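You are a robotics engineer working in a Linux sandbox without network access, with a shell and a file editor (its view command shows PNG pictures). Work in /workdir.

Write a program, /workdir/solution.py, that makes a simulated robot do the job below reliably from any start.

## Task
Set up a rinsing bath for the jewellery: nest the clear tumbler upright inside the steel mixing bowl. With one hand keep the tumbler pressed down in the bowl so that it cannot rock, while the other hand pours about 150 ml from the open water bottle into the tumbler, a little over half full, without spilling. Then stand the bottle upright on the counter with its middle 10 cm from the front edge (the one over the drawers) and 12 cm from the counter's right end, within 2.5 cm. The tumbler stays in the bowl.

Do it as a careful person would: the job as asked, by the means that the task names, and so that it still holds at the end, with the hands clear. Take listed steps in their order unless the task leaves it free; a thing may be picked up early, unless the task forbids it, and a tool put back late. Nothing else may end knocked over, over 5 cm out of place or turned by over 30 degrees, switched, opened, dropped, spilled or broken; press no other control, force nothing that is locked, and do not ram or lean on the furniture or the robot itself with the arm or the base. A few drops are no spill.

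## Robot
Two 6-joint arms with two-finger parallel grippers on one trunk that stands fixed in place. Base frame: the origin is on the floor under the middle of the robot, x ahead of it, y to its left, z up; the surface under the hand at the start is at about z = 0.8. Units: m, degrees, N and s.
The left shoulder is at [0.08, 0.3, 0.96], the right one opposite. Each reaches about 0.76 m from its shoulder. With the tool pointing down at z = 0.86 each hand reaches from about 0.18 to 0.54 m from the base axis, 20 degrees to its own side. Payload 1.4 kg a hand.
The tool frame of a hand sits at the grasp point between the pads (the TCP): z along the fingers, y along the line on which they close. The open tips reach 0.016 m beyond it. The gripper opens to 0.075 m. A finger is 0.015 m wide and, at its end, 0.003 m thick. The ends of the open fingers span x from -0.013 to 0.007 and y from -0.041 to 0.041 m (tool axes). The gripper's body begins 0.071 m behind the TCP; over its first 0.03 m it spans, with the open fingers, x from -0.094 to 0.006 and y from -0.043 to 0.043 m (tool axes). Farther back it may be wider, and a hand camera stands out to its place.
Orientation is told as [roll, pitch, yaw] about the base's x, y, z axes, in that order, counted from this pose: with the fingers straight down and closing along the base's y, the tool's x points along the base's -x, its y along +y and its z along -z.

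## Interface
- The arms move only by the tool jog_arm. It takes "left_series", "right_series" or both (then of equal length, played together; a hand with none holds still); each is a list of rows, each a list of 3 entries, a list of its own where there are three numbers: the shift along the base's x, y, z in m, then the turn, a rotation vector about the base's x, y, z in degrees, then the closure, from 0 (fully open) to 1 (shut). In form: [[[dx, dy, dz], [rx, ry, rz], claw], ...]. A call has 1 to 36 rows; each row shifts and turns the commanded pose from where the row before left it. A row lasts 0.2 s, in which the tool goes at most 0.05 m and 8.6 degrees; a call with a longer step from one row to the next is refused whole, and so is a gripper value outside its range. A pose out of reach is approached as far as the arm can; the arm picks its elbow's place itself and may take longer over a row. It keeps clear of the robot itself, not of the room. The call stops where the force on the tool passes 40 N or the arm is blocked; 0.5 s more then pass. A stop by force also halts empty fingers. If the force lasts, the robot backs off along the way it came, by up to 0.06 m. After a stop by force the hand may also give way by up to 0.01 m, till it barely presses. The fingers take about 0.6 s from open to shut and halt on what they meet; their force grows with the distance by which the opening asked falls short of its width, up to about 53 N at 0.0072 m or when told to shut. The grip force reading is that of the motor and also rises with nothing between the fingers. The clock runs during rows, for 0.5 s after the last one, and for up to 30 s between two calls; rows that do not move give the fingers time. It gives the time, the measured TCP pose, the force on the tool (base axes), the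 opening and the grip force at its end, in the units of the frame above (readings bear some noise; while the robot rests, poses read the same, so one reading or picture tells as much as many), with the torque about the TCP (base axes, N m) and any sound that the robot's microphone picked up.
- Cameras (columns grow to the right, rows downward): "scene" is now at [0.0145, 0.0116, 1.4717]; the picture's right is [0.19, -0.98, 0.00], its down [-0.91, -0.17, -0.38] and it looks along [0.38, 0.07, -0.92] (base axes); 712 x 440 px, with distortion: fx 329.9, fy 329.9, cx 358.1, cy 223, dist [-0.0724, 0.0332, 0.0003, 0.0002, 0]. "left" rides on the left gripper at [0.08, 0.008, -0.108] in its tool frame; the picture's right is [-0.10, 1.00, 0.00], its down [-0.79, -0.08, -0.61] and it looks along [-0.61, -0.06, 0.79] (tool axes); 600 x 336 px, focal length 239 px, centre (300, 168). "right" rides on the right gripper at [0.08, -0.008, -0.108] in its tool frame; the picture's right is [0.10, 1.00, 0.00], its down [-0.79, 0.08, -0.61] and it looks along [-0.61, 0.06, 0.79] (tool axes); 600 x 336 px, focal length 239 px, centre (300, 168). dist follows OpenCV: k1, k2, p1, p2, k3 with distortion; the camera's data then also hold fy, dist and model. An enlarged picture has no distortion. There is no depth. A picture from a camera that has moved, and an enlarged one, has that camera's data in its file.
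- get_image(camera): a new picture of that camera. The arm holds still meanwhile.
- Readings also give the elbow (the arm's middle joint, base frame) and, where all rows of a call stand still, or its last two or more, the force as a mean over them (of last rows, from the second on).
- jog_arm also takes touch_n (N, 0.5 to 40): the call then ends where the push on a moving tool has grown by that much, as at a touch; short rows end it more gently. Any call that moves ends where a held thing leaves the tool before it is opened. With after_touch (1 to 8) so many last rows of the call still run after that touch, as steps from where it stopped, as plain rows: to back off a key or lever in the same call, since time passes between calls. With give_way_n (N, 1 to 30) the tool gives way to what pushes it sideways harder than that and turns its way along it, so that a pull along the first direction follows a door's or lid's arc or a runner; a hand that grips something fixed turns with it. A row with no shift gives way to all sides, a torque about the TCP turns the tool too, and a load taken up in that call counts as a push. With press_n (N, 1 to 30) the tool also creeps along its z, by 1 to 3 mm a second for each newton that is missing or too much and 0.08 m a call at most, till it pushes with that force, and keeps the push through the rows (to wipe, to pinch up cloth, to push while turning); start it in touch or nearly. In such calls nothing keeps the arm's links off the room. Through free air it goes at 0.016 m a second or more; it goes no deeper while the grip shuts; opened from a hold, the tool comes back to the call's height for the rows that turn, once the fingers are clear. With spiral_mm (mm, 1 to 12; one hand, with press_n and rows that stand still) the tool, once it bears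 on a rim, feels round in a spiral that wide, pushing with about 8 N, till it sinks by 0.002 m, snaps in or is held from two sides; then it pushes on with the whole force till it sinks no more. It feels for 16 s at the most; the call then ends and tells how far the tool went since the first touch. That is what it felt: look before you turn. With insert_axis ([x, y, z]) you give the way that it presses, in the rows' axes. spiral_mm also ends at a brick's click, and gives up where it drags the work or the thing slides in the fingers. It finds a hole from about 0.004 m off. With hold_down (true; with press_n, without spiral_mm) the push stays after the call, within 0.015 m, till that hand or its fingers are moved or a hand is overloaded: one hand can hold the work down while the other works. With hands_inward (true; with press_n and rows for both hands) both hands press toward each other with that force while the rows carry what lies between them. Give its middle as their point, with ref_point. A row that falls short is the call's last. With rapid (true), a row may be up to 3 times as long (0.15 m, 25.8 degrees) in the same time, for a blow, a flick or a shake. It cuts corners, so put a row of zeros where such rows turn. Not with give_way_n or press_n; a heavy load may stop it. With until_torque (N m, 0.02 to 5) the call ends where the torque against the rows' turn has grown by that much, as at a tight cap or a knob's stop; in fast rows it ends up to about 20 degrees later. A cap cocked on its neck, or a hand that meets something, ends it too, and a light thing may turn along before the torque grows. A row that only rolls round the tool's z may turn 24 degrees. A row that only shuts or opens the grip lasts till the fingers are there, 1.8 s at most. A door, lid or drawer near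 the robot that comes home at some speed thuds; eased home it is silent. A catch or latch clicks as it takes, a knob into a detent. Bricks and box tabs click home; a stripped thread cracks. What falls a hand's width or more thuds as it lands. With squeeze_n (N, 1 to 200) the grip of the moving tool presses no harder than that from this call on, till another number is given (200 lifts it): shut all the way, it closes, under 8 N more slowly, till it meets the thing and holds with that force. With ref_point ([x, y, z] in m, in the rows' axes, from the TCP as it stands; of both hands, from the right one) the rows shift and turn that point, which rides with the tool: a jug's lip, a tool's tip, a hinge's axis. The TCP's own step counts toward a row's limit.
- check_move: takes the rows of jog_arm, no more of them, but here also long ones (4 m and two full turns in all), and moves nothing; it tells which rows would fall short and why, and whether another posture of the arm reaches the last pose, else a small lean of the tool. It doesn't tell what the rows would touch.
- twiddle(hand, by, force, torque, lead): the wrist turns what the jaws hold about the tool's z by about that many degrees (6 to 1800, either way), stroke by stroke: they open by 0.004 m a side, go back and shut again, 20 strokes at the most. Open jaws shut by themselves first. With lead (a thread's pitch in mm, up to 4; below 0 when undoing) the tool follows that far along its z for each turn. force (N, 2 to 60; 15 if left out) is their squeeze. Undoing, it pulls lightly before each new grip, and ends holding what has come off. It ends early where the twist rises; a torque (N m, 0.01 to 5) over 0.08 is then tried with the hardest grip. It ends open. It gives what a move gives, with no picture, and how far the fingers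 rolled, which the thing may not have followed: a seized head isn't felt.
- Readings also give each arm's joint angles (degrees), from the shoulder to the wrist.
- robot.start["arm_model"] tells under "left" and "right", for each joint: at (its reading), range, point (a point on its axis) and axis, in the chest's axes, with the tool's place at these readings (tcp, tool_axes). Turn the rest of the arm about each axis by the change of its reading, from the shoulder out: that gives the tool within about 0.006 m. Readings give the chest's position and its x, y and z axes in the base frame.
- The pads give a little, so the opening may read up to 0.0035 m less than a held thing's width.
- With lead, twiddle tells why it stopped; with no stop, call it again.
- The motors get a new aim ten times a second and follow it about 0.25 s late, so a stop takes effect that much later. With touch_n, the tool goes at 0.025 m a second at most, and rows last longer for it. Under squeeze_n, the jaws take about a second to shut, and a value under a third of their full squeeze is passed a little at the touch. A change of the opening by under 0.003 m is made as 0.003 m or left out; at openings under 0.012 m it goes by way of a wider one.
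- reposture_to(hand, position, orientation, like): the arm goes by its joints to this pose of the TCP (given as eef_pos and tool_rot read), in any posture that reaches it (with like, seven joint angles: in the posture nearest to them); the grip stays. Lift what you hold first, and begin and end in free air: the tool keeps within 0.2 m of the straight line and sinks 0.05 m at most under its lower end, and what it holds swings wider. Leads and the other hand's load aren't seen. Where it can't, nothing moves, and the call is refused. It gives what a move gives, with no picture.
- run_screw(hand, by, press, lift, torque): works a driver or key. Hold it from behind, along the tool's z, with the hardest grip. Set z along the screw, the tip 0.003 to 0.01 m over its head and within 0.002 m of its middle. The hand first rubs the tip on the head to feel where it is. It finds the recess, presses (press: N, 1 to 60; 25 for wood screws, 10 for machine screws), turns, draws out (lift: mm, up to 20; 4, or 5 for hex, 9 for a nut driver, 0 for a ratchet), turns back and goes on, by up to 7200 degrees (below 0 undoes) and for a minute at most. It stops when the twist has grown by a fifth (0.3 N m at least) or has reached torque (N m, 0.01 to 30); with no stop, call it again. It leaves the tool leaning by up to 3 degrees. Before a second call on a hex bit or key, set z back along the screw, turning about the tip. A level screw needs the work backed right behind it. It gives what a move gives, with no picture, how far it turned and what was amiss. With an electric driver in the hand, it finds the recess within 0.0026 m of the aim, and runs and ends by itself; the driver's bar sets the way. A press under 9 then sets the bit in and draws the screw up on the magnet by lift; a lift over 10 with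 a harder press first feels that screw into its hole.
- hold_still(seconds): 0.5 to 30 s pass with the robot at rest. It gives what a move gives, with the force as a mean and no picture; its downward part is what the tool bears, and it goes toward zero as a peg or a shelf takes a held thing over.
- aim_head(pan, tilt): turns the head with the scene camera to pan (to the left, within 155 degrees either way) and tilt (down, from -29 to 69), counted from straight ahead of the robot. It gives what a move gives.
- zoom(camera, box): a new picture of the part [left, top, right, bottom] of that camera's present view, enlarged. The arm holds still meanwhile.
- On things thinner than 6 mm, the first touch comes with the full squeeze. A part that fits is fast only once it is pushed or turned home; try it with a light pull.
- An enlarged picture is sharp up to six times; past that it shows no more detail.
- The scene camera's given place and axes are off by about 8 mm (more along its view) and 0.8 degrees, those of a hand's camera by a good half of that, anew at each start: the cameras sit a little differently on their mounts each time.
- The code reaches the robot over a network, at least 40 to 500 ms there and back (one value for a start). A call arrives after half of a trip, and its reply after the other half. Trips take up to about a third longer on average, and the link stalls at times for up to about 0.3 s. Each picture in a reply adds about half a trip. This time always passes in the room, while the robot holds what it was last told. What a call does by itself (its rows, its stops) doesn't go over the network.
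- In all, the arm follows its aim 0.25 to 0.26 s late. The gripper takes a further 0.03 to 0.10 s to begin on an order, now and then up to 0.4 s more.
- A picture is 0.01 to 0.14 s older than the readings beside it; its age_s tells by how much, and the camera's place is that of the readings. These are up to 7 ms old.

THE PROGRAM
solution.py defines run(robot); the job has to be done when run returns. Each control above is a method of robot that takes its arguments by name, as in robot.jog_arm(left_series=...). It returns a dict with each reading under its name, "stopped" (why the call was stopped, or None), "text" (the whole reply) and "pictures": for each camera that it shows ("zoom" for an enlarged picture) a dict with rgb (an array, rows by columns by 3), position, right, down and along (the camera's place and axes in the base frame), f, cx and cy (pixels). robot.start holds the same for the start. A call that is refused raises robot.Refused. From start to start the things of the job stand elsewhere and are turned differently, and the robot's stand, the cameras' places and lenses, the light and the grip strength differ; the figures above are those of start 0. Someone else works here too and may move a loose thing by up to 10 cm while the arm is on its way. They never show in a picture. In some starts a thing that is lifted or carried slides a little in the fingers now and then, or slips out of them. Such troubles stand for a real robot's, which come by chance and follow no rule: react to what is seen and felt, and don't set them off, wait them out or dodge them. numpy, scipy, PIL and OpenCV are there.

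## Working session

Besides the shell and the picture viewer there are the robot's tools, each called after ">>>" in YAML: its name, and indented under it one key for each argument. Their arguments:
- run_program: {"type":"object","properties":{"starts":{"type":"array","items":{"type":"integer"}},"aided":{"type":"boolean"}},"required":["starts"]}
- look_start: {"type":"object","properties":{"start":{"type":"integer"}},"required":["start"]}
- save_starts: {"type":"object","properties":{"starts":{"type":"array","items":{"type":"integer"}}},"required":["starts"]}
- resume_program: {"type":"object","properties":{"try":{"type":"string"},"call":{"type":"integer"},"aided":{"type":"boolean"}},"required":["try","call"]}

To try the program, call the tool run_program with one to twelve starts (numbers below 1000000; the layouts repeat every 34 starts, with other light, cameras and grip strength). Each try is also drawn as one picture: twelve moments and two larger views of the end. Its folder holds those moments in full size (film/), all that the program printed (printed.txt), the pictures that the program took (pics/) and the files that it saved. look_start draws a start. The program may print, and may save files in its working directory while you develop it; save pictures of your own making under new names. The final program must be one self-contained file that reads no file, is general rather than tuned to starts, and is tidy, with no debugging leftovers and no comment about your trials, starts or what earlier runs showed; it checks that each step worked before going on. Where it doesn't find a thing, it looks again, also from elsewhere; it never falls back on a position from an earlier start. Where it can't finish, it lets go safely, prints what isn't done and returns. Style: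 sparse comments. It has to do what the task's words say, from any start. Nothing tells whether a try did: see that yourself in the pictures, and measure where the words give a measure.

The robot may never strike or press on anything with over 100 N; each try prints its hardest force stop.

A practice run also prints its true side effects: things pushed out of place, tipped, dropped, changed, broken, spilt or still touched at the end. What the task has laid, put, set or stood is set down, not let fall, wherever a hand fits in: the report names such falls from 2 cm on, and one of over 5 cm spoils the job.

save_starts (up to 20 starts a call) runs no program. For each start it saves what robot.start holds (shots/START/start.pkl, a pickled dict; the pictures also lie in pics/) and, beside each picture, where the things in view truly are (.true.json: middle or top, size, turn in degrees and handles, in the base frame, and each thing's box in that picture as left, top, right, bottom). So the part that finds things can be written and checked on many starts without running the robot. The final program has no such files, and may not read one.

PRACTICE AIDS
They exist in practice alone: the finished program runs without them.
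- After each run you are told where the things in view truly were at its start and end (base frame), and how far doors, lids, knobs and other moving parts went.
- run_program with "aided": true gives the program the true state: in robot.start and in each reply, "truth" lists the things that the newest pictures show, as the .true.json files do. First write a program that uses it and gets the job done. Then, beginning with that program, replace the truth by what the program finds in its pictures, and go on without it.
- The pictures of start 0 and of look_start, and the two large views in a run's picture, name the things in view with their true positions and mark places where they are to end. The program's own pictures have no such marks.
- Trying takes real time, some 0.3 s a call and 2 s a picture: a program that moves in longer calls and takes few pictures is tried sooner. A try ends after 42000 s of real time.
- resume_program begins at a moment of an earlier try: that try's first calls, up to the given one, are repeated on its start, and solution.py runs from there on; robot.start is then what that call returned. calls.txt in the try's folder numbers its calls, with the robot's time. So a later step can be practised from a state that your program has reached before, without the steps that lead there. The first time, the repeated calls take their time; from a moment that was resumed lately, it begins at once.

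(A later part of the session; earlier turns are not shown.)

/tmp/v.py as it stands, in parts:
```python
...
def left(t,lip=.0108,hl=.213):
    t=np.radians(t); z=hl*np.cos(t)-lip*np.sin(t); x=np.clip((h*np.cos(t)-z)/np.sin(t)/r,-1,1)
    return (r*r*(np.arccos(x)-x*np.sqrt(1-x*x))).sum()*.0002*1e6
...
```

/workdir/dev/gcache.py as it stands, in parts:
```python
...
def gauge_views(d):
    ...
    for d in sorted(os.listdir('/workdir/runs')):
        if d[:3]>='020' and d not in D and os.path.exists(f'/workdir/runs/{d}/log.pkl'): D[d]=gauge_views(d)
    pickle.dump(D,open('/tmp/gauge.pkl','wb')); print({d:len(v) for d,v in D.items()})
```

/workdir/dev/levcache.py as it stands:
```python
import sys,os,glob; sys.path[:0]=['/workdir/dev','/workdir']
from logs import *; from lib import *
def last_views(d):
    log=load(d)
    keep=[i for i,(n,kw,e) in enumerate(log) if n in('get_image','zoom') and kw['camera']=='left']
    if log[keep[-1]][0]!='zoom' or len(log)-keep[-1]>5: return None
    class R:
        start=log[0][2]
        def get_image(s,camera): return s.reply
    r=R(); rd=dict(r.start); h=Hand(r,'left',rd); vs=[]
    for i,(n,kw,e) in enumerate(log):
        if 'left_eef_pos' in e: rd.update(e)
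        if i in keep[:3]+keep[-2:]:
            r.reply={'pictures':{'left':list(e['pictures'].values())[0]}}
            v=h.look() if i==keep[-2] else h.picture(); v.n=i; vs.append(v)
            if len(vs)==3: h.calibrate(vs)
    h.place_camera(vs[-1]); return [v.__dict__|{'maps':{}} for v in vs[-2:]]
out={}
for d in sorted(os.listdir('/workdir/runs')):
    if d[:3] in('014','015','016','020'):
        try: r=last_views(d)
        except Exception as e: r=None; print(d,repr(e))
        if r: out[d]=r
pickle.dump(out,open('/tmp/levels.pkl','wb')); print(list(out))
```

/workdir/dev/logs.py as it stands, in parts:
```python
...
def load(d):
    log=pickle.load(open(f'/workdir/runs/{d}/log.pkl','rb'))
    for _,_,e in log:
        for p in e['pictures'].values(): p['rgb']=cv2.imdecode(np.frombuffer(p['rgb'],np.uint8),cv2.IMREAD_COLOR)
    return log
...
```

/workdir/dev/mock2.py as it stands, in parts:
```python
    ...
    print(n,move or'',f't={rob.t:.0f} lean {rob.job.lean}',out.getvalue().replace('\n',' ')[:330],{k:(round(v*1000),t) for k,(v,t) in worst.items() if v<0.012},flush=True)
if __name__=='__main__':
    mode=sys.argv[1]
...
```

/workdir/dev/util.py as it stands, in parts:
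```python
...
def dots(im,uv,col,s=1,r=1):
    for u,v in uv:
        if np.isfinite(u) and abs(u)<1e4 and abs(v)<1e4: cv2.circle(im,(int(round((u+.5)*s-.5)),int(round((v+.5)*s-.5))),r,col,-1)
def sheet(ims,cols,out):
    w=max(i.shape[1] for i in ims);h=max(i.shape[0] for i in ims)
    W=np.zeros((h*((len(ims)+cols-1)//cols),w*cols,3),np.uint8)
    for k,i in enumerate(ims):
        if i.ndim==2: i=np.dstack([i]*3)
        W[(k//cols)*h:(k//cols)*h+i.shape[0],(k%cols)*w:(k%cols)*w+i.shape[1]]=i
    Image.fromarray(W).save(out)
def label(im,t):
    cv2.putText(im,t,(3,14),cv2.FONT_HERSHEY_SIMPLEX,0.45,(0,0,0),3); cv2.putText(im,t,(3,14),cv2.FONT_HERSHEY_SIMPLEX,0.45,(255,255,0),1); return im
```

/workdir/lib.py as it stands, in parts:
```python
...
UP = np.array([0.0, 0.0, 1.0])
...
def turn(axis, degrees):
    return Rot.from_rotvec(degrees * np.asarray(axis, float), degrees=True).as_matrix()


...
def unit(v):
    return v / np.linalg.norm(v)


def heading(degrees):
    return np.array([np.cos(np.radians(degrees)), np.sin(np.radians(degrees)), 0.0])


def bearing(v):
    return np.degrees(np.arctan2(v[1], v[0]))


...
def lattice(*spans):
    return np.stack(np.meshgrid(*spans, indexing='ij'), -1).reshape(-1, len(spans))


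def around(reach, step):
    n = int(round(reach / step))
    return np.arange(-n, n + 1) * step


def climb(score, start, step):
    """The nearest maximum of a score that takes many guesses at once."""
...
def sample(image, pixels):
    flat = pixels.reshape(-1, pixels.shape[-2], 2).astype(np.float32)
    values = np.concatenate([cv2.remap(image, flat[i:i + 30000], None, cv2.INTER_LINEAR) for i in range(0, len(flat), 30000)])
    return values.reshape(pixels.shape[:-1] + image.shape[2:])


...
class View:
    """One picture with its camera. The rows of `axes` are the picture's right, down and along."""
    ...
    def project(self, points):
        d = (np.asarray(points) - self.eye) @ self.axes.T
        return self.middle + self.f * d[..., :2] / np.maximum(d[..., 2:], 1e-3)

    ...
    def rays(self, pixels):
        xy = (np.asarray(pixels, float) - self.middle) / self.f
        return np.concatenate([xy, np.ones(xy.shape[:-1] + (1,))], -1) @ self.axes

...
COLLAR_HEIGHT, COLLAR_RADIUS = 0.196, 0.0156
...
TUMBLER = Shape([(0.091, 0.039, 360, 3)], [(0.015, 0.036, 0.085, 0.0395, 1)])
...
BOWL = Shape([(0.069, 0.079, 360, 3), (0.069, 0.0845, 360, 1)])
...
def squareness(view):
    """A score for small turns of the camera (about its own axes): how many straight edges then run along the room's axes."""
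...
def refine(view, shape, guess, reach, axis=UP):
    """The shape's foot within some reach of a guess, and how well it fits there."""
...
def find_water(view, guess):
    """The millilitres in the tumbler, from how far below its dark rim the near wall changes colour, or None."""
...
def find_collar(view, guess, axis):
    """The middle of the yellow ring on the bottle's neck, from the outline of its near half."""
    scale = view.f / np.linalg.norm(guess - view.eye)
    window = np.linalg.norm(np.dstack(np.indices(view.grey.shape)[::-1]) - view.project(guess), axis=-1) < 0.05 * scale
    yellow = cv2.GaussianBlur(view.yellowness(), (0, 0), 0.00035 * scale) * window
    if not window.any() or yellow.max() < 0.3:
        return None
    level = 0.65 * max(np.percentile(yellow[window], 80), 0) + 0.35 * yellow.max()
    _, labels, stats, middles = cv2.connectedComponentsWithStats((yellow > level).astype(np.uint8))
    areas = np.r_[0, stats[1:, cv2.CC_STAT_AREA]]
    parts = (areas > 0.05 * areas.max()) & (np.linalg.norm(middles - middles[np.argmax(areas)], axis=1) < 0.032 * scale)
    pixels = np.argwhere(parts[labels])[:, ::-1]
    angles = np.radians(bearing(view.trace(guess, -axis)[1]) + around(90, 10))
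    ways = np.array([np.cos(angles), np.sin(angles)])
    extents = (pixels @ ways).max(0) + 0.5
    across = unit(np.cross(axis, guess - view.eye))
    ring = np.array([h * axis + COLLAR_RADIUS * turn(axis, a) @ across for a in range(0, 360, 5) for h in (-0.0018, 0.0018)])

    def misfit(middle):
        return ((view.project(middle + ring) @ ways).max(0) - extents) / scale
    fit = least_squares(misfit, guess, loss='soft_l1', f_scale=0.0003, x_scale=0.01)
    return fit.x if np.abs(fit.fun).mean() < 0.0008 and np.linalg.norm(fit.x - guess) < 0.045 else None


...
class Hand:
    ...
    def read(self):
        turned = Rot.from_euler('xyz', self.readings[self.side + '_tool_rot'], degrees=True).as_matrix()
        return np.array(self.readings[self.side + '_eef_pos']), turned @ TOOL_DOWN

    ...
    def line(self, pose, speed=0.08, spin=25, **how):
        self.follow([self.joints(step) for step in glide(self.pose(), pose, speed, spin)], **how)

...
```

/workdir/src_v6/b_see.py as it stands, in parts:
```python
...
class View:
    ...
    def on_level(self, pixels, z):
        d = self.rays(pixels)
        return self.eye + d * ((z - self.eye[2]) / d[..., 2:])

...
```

```bash
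cd /workdir; grep -E "POURED|LEVEL|weigh|held" runs/023_start2046/notes.txt | cut -c1-100; cat runs/022_start2046/pics/194_zoom.json; echo; cat > dev/finlev.py <<'EOF'
"levels in the tumbler close-ups of a final-build try (no log): the camera's tilt is levelled anew from the wide picture before it"
import sys,glob,json; sys.path[:0]=['/workdir/dev','/workdir']
import lib; from lib import *
N=[]; lib.note=lambda t,*a:N.append(a)
def pic(f):
    j=json.load(open(f[:-4]+'.json')); j=j.get('camera',j) if isinstance(j.get('camera'),dict) else j
    j['rgb']=cv2.imread(f)[...,::-1]; return View(j)
def levels(d):
    fs=sorted(glob.glob(f'/workdir/runs/{d}/pics/*.png'),key=lambda f:int(f.split('/')[-1].split('_')[0])); out=[]
    for a,b in zip(fs,fs[1:]):
        if 'zoom' not in b: continue
        w,v=pic(a),pic(b)
        if v.rays(np.array(v.grey.shape[::-1])/2)[2]>-.3: continue
        s=squareness(w); grid=lattice(*[around(8.75,1.25)]*3); sc=lambda t,b=0.:s(t,b)-.05*(t**2).sum(-1)
        tw,_=climb(sc,grid[np.argmax(sc(grid,.01))],.6); T=turn(tw@w.axes,1)
        w.axes=w.axes@T.T; v.axes=v.axes@T.T
        g=v.on_level(np.array(v.grey.shape[::-1])/2,.864)-.06*UP
        g=refine(w,TUMBLER,g,.012)[0] if 'left' in a else refine(w,BOWL,g-.004*UP,.03)[0]+.004*UP
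        r=find_water(v,g); out.append(('L' if 'left' in a else 'R')+str(None if r is None else round(r)))
    return out
for d in sys.argv[1:]: print(d,levels(d),flush=True)
EOF
python dev/finlev.py $(ls runs | grep ^022 | grep -v 2060)
```

```text
87     weigh 5.39 5.22
87 POURED 0.00
102 held 80.1 80.0 tumbler@[520,31,798]
117     weigh 4.36 4.24
117 POURED 102.9
129 held 81.6 81.6 tumbler@[520,31,798]
144     weigh 4.10 4.01
144 POURED 128.1
165 LEVEL right -1.00 128.1
168 LEVEL right 156.8 128.1
205 LEVEL left 139.9 156.8
{"position": [0.1798, -0.2261, 1.1498], "right": [-0.6669, 0.7432, -0.0537], "down": [0.4175, 0.4325, 0.7992], "along": [0.6171, 0.5105, -0.5988], "f": 1339.9, "cx": 353.2, "cy": 156.8, "age_s": 0.028}
022_start2040 ['R124', 'R154', 'LNone']
022_start2043 ['R142', 'L142']
022_start2046 ['R128', 'R125', 'R177', 'L178']
022_start2047 ['R146', 'L149']
022_start2049 ['RNone', 'R113', 'RNone', 'L141']
022_start2051 ['R148', 'L153']
022_start2053 ['R140', 'R145', 'L146']
022_start2057 ['R146', 'L148']
022_start2064 ['R158', 'L159']
022_start2069 ['R146', 'R168', 'L149']
022_start2072 ['R147', 'L147']
```

```bash
cd /workdir; cat > dev/allev.py <<'EOF'
"cache of all tumbler close-ups: (try, side, view dict, guess)"
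import sys,glob,json,pickle,os; sys.path[:0]=['/workdir/dev','/workdir']
import lib; from lib import *
def pic(f):
    j=json.load(open(f[:-4]+'.json')); j['rgb']=cv2.imread(f)[...,::-1]; return View(j)
def mk(d):
    v=View.__new__(View); v.__dict__.update(d); v.maps={}; return v
def guess(w,v,left):
    g=v.on_level(np.array(v.grey.shape[::-1])/2,.864)-.06*UP
    return refine(w,TUMBLER,g,.012)[0] if left else refine(w,BOWL,g-.004*UP,.03)[0]+.004*UP
def from_pics(d):
    fs=sorted(glob.glob(f'/workdir/runs/{d}/pics/*.png'),key=lambda f:int(f.split('/')[-1].split('_')[0])); out=[]
    for a,b in zip(fs,fs[1:]):
        if 'zoom' not in b: continue
        w,v=pic(a),pic(b)
        if v.rays(np.array(v.grey.shape[::-1])/2)[2]>-.3: continue
        s=squareness(w); grid=lattice(*[around(8.75,1.25)]*3); sc=lambda t,b=0.:s(t,b)-.05*(t**2).sum(-1)
        tw,_=climb(sc,grid[np.argmax(sc(grid,.01))],.6); T=turn(tw@w.axes,1)
        w.axes=w.axes@T.T; v.axes=v.axes@T.T
        out.append(('L' if 'left' in a else 'R',v.__dict__|{'maps':{}},guess(w,v,'left' in a)))
    return out
def from_log(d):
    from gcache import gauge_views
    src=open('/workdir/dev/levcache.py').read(); ns={}; exec(src[:src.index('out={}')],ns)
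    out=[]
    if d[:3]>='020':
        for i,(w,v),f in gauge_views(d): out.append(('R',v,guess(mk(w),mk(v),False)))
    r=ns['last_views'](d)
    if r: out.append(('L',r[1],guess(mk(r[0]),mk(r[1]),True)))
    return out
F='/workdir/dev/allev.pkl'
if __name__=='__main__':
    D=pickle.load(open(F,'rb')) if os.path.exists(F) else {}
    for d in sorted(os.listdir('/workdir/runs')):
        if d[:3]>='014' and d[:3] not in('017','018','019') and d not in D:
            try: D[d]=from_log(d) if os.path.exists(f'/workdir/runs/{d}/log.pkl') else from_pics(d)
            except Exception as e: print(d,repr(e))
    pickle.dump(D,open(F,'wb')); print(sum(map(len,D.values())))
EOF
python dev/allev.py; cat > dev/g6.py <<'EOF'
import sys,pickle; sys.path[:0]=['/workdir/dev','/workdir']
from allev import *; from util import *
D=pickle.load(open(F,'rb')); N=[]; lib.note=lambda t,*a:N.append(a)
ims=[]
for d in D:
    if not any(k in d for k in sys.argv[1:]): continue
    for side,v,g in D[d]:
        v=mk(v); r=find_water(v,g); a=N[-1]; foot=g+np.array(a[4:7])/1000
        heights, facing = np.arange(0.03, 0.102, 0.00025), bearing(v.eye - foot)
        wall = np.array([[foot + h * UP + (0.0335 + 0.04 * h) * heading(facing + x) for x in around(70, 0.5)] for h in heights])
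        im=np.ascontiguousarray(sample(v.rgb,v.project(wall))[::-1]).astype(np.uint8)
        for h in (a[3],a[3]+a[8]):
            y=int((102-h)*4); cv2.line(im,(0,y),(60,y),(255,0,255),1); cv2.line(im,(220,y),(280,y),(255,0,255),1)
        ims.append(label(im,f'{d[:3]} {d[9:]} {side} {None if r is None else round(r)} fit{a[0]:.2f} c{a[7]:.2f}'))
sheet(ims,6,'/workdir/view/a.png')
EOF
python dev/g6.py 2046 2069 2049 2040 2051 1080
```

```text
87
```

View /workdir/view/a.png

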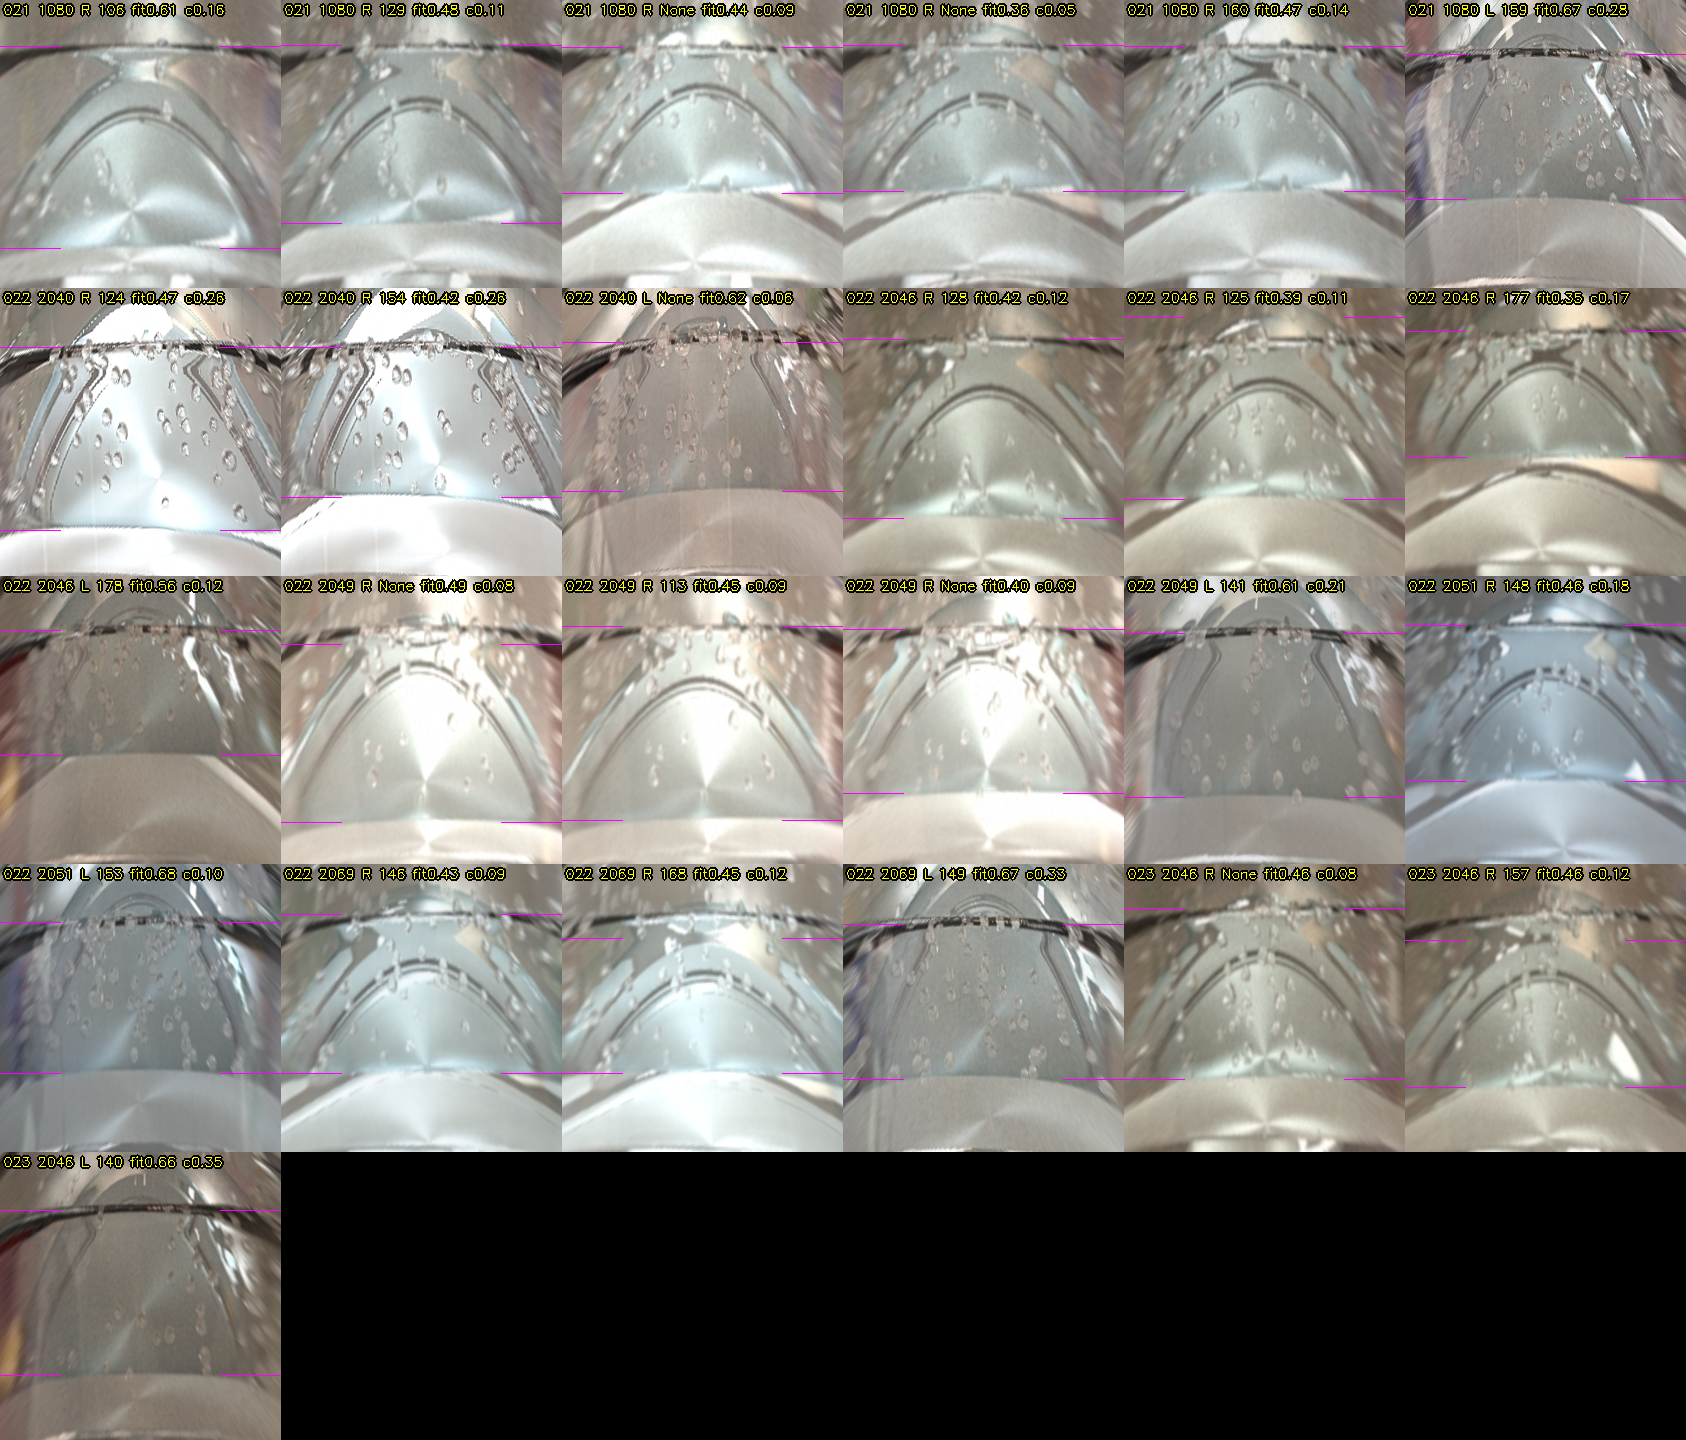

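```bash
cd /workdir; cat > dev/g7.py <<'EOF'
import sys,pickle,os; sys.path[:0]=['/workdir/dev','/workdir']
from allev import *
D=pickle.load(open(F,'rb')); N=[]; lib.note=lambda t,*a:N.append(a)
if not os.path.exists('/tmp/feet.pkl'):
    C={}
    for d in D:
        for k,(side,v,g) in enumerate(D[d]):
            r=find_water(mk(v),g); a=N[-1]; C[d,k]=(g+np.array(a[4:7])/1000,a[3]/1000,r,a[:3])
    pickle.dump(C,open('/tmp/feet.pkl','wb'))
C=pickle.load(open('/tmp/feet.pkl','rb'))
def rim(v,foot,arc=60,gap=.0015,soft=.3,sags=np.arange(0,.0101,.001)):
    logs=cv2.GaussianBlur(np.log(v.rgb.astype(np.float32)+15),(0,0),1.2); facing=bearing(v.eye-foot); a=around(arc,2)
    out=np.array([heading(facing+x) for x in a])
    def wall(h): return sample(logs,v.project(foot+h[...,None]*UP+(.0335+.04*h[...,None])*out))
    G=lattice(np.arange(.085,.0951,.00025),sags,around(.003,.001))
    h=G@np.array([a*0+1,np.cos(np.radians(a))-1,np.sin(np.radians(a))])
    ridge=np.minimum(wall(h+gap).mean(2),wall(h-gap).mean(2))-wall(h).mean(2)
    s=np.tanh(ridge/soft).mean(1); k=np.argmax(s); return G[k],s[k]
for kw in (dict(),dict(arc=50),dict(gap=.002),dict(gap=.002,arc=50),dict(gap=.0025,arc=56,soft=.5)):
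    errs=[];ss=[];txt='';old=[]
    for d in D:
        R=[]
        for k,(side,v,g) in enumerate(D[d]):
            foot,w,r0,a=C[d,k]; G,s=rim(mk(v),foot,**kw); R.append((side,3770*(.0786-(G[0]-w)),s,G,r0)); ss.append(s)
            if side=='L' and r0: old.append(R[-1][1]-r0)
        if d[:3]>='020' and R:
            txt+=d[:3]+d[9:]+' '+' '.join(f'{x[0]}{x[1]:.0f}({x[2]:.2f},{x[3][1]*1000:.0f})' for x in R)+'\n'
            errs+=[x[1]-R[-1][1] for x in R[:-1] if abs(x[1]-R[-1][1])<18]
    print(kw,'R-L',np.round([np.mean(errs),np.std(errs),len(errs)],1),'min score',round(min(ss),2),'L new-old',np.round([np.mean(old),np.std(old)],1))
    if kw==dict(gap=.002): T=txt
print(T)
EOF
python dev/g7.py
```

```text
{} R-L [-1.8  2.9 30. ] min score -0.1 L new-old [-1.6  0.7]
{'arc': 50} R-L [-1.4  2.8 30. ] min score -0.11 L new-old [-1.5  0.6]
{'gap': 0.002} R-L [-1.3  2.7 30. ] min score -0.11 L new-old [-2.2  0.8]
{'gap': 0.002, 'arc': 50} R-L [-1.4  2.6 30. ] min score -0.13 L new-old [-2.1  0.7]
{'gap': 0.0025, 'arc': 56, 'soft': 0.5} R-L [-1.   2.7 30. ] min score -0.1 L new-old [-2.2  1. ]
0201055 R139(0.65,7) R137(0.65,8) L139(0.60,9)
0201056 R148(0.35,5) R148(0.37,5) R146(0.29,0) L146(0.67,7)
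0201059 R146(0.62,7) R149(0.68,8) L150(0.65,10)
0201068 R139(0.51,6) L135(0.77,8)
0201075 R143(0.51,7) L145(0.57,10)
0201077 R137(0.71,10) L143(0.67,9)
0211058 R116(0.65,6) R145(0.56,6) L146(0.54,7)
0211076 R111(0.91,8) R139(0.73,7) L143(0.72,10)
0211080 R105(0.63,5) R128(0.38,6) R157(0.27,6) R157(0.24,6) R158(0.38,6) L157(0.57,8)
0222040 R122(0.60,8) R152(0.52,7) L151(0.18,10)
0222043 R141(0.63,5) L140(0.87,8)
0222046 R126(0.43,7) R144(0.27,7) R177(0.20,5) L175(0.23,9)
0222047 R145(0.65,6) L146(0.76,9)
0222049 R111(0.37,8) R113(0.40,7) R139(0.29,7) L138(0.47,10)
0222051 R147(0.33,5) L151(0.28,10)
0222053 R139(0.51,6) R144(0.45,6) L144(0.37,8)
0222057 R145(0.69,8) L147(0.55,10)
0222064 R155(0.75,10) L158(0.57,10)
0222069 R146(0.41,6) R142(0.42,8) L146(0.59,9)
0222072 R146(0.59,5) L147(0.46,5)
0232046 R133(0.33,6) R129(0.26,7) L137(0.72,10)
```

```bash
cd /workdir; python - <<'EOF'
import sys,glob,json; sys.path[:0]=['/workdir/dev','/workdir']
import cv2,numpy as np
from util import *
ims=[]
fs=sorted(glob.glob('runs/022_start2049/pics/*.png'),key=lambda f:int(f.split('/')[-1].split('_')[0]))
for a,f in zip(fs,fs[1:]):
    if 'zoom' in f and 'left' in a:
        im=cv2.imread(f)[::-1,::-1,::-1].copy(); ims.append(label(cv2.resize(im,None,fx=.5,fy=.5),f.split('/')[-1]))
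print(len(ims))
fs=sorted(glob.glob('runs/022_start2040/pics/*left.png'),key=lambda f:int(f.split('/')[-1].split('_')[0]))
for f in fs[-3:]:
    im=cv2.imread(f)[::-1,::-1,::-1].copy(); ims.append(label(cv2.resize(im,None,fx=.5,fy=.5),'2040 '+f.split('/')[-1]))
sheet(ims,6,'/workdir/view/a.png')
EOF
grep -h "seated" runs/01[56]*/notes.txt runs/02*/notes.txt | awk '{printf "%s %s %s; ", $3,$4,$5}'; echo; grep -h " heft " runs/01[56]*/notes.txt runs/02*/notes.txt | awk '{printf "%s/%s ", $3,$4}'
```

```text
26
-0.20 1.95 -1.30; -1.22 2.08 -3.23; -1.77 0.35 -2.15; 0.56 0.91 -0.55; -0.23 1.47 -3.21; -0.17 1.64 -1.82; -1.79 -2.79 -2.03; 2.11 0.25 7.42; -1.04 0.33 -0.44; -0.62 1.78 -2.45; -0.88 1.25 -0.93; 1.02 1.09 -2.35; 0.05 1.65 -0.38; 1.53 -1.22 -2.12; -0.97 0.97 -1.13; -0.36 -0.23 7.52; 0.80 0.27 -2.06; -2.82 1.78 -4.16; -1.34 1.08 -2.62; -1.17 0.01 -1.38; -0.70 -0.05 -0.62; -0.87 0.53 -3.59; 0.46 1.27 -2.13; -0.55 -0.19 -2.23; -2.22 0.29 -3.28; -0.19 0.97 -1.15; -1.17 1.29 -2.10; -1.45 0.66 -2.45; -0.25 2.02 -3.10; 0.51 1.89 3.21; -0.57 0.39 -4.33; -1.46 0.92 -2.96; -0.51 0.16 0.60; -0.18 1.01 -0.13; -1.87 1.53 -1.82; -0.65 0.04 -0.98; -1.54 -0.39 -1.35; 
2.74/7.40 2.47/8.40 2.65/8.00 2.69/6.60 2.92/7.00 2.93/7.00 2.70/7.70 2.52/8.80 2.53/7.50 3.11/7.90 2.54/8.20 2.85/8.60 2.47/7.90 2.86/7.90 2.86/6.60 2.31/7.40 2.48/7.60 2.63/7.30 2.52/8.20 2.45/7.10 2.37/6.50 2.26/6.50 2.84/7.80 2.58/7.80 2.69/8.10 2.61/7.50 2.67/6.80 2.74/7.00 2.53/7.80 2.79/8.10 2.98/6.20 2.57/10.1 2.57/7.00 2.65/7.40 2.42/6.70 2.49/7.50 2.59/6.90 2.34/8.60 
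```

View /workdir/view/a.png

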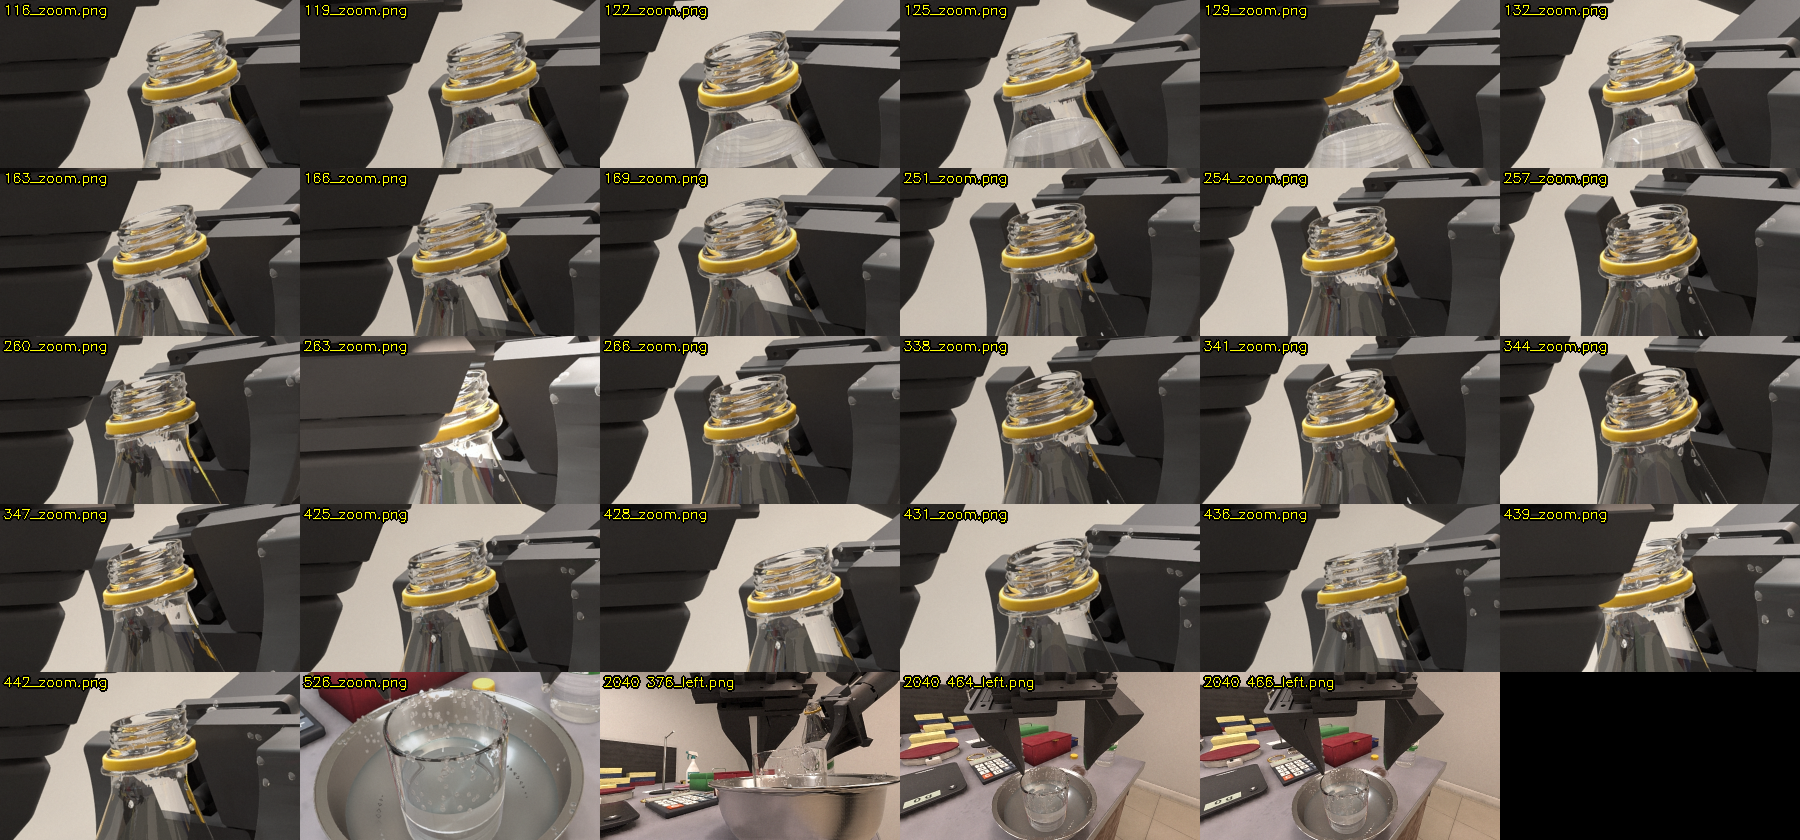

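```bash
cd /workdir; cat > dev/c1.py <<'EOF'
import sys,glob,json; sys.path[:0]=['/workdir/dev','/workdir']
from allev import *; from util import *; import inspect
src=inspect.getsource(lib.find_collar).replace("    return fit.x if np.abs","    LAST[:]=[fit.x,np.abs(fit.fun).mean(),parts[labels],fit.fun]\n    return fit.x if np.abs")
lib.LAST=[]; exec(src,lib.__dict__)
fs=sorted(glob.glob(f'/workdir/runs/{sys.argv[1]}/pics/*.png'),key=lambda f:int(f.split('/')[-1].split('_')[0])); ims=[]
tilts=[40,40,45,36,42,40]; last=-99; k=0
for a,f in zip(fs,fs[1:]):
    if 'zoom' in f and 'left' in a:
        v=pic(f); n=int(f.split('/')[-1].split('_')[0]); k=k+1 if n-last<8 else 0; last=n
        ray=v.rays(np.array(v.grey.shape[::-1])/2)
        if ray[2]<-.3: continue
        half=168*239/v.f; dist=239*.03/half; g=v.eye+unit(ray)*dist
        axis=turn(UP,99)@turn([0,1,0],tilts[k])@UP
        r=lib.find_collar(v,g,axis); x,m,mask,fun=lib.LAST
        im=v.rgb.copy(); im[mask]=(im[mask]*.5+[127,0,127]).astype(np.uint8)
        across = unit(np.cross(axis, g - v.eye)); dots(im,v.project(x+np.array([COLLAR_RADIUS * turn(axis, a) @ across for a in range(0, 360, 10)])),(0,255,0),1)
        ims.append(label(cv2.resize(im[::-1,::-1][40:260,150:450],None,fx=1,fy=1),f'{n} {"None" if r is None else "ok"} m{m*1000:.2f} d{dist*1000:.0f} {(np.linalg.norm(x-v.eye)-dist)*1000:.0f}'))
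sheet(ims,6,'/workdir/view/a.png')
EOF
python dev/c1.py 022_start2049; for d in runs/02[0-3]*; do echo -n "$(basename $d):$(ls $d/pics/*zoom.png 2>/dev/null| wc -l)/$(grep -c hold_still $d/calls.txt) "; done
```

```text
020_start1055:6/2 020_start1056:12/2 020_start1059:7/3 020_start1068:5/2 020_start1075:5/2 020_start1077:4/1 021_start1058:9/4 021_start1076:7/2 021_start1080:13/4 022_start2040:9/4 022_start2043:4/1 022_start2046:12/5 022_start2047:5/2 022_start2049:29/3 022_start2051:4/2 022_start2053:8/3 022_start2057:4/2 022_start2060:0/0 022_start2064:5/2 022_start2069:8/3 022_start2072:8/2 023_start2046:6/2 
```

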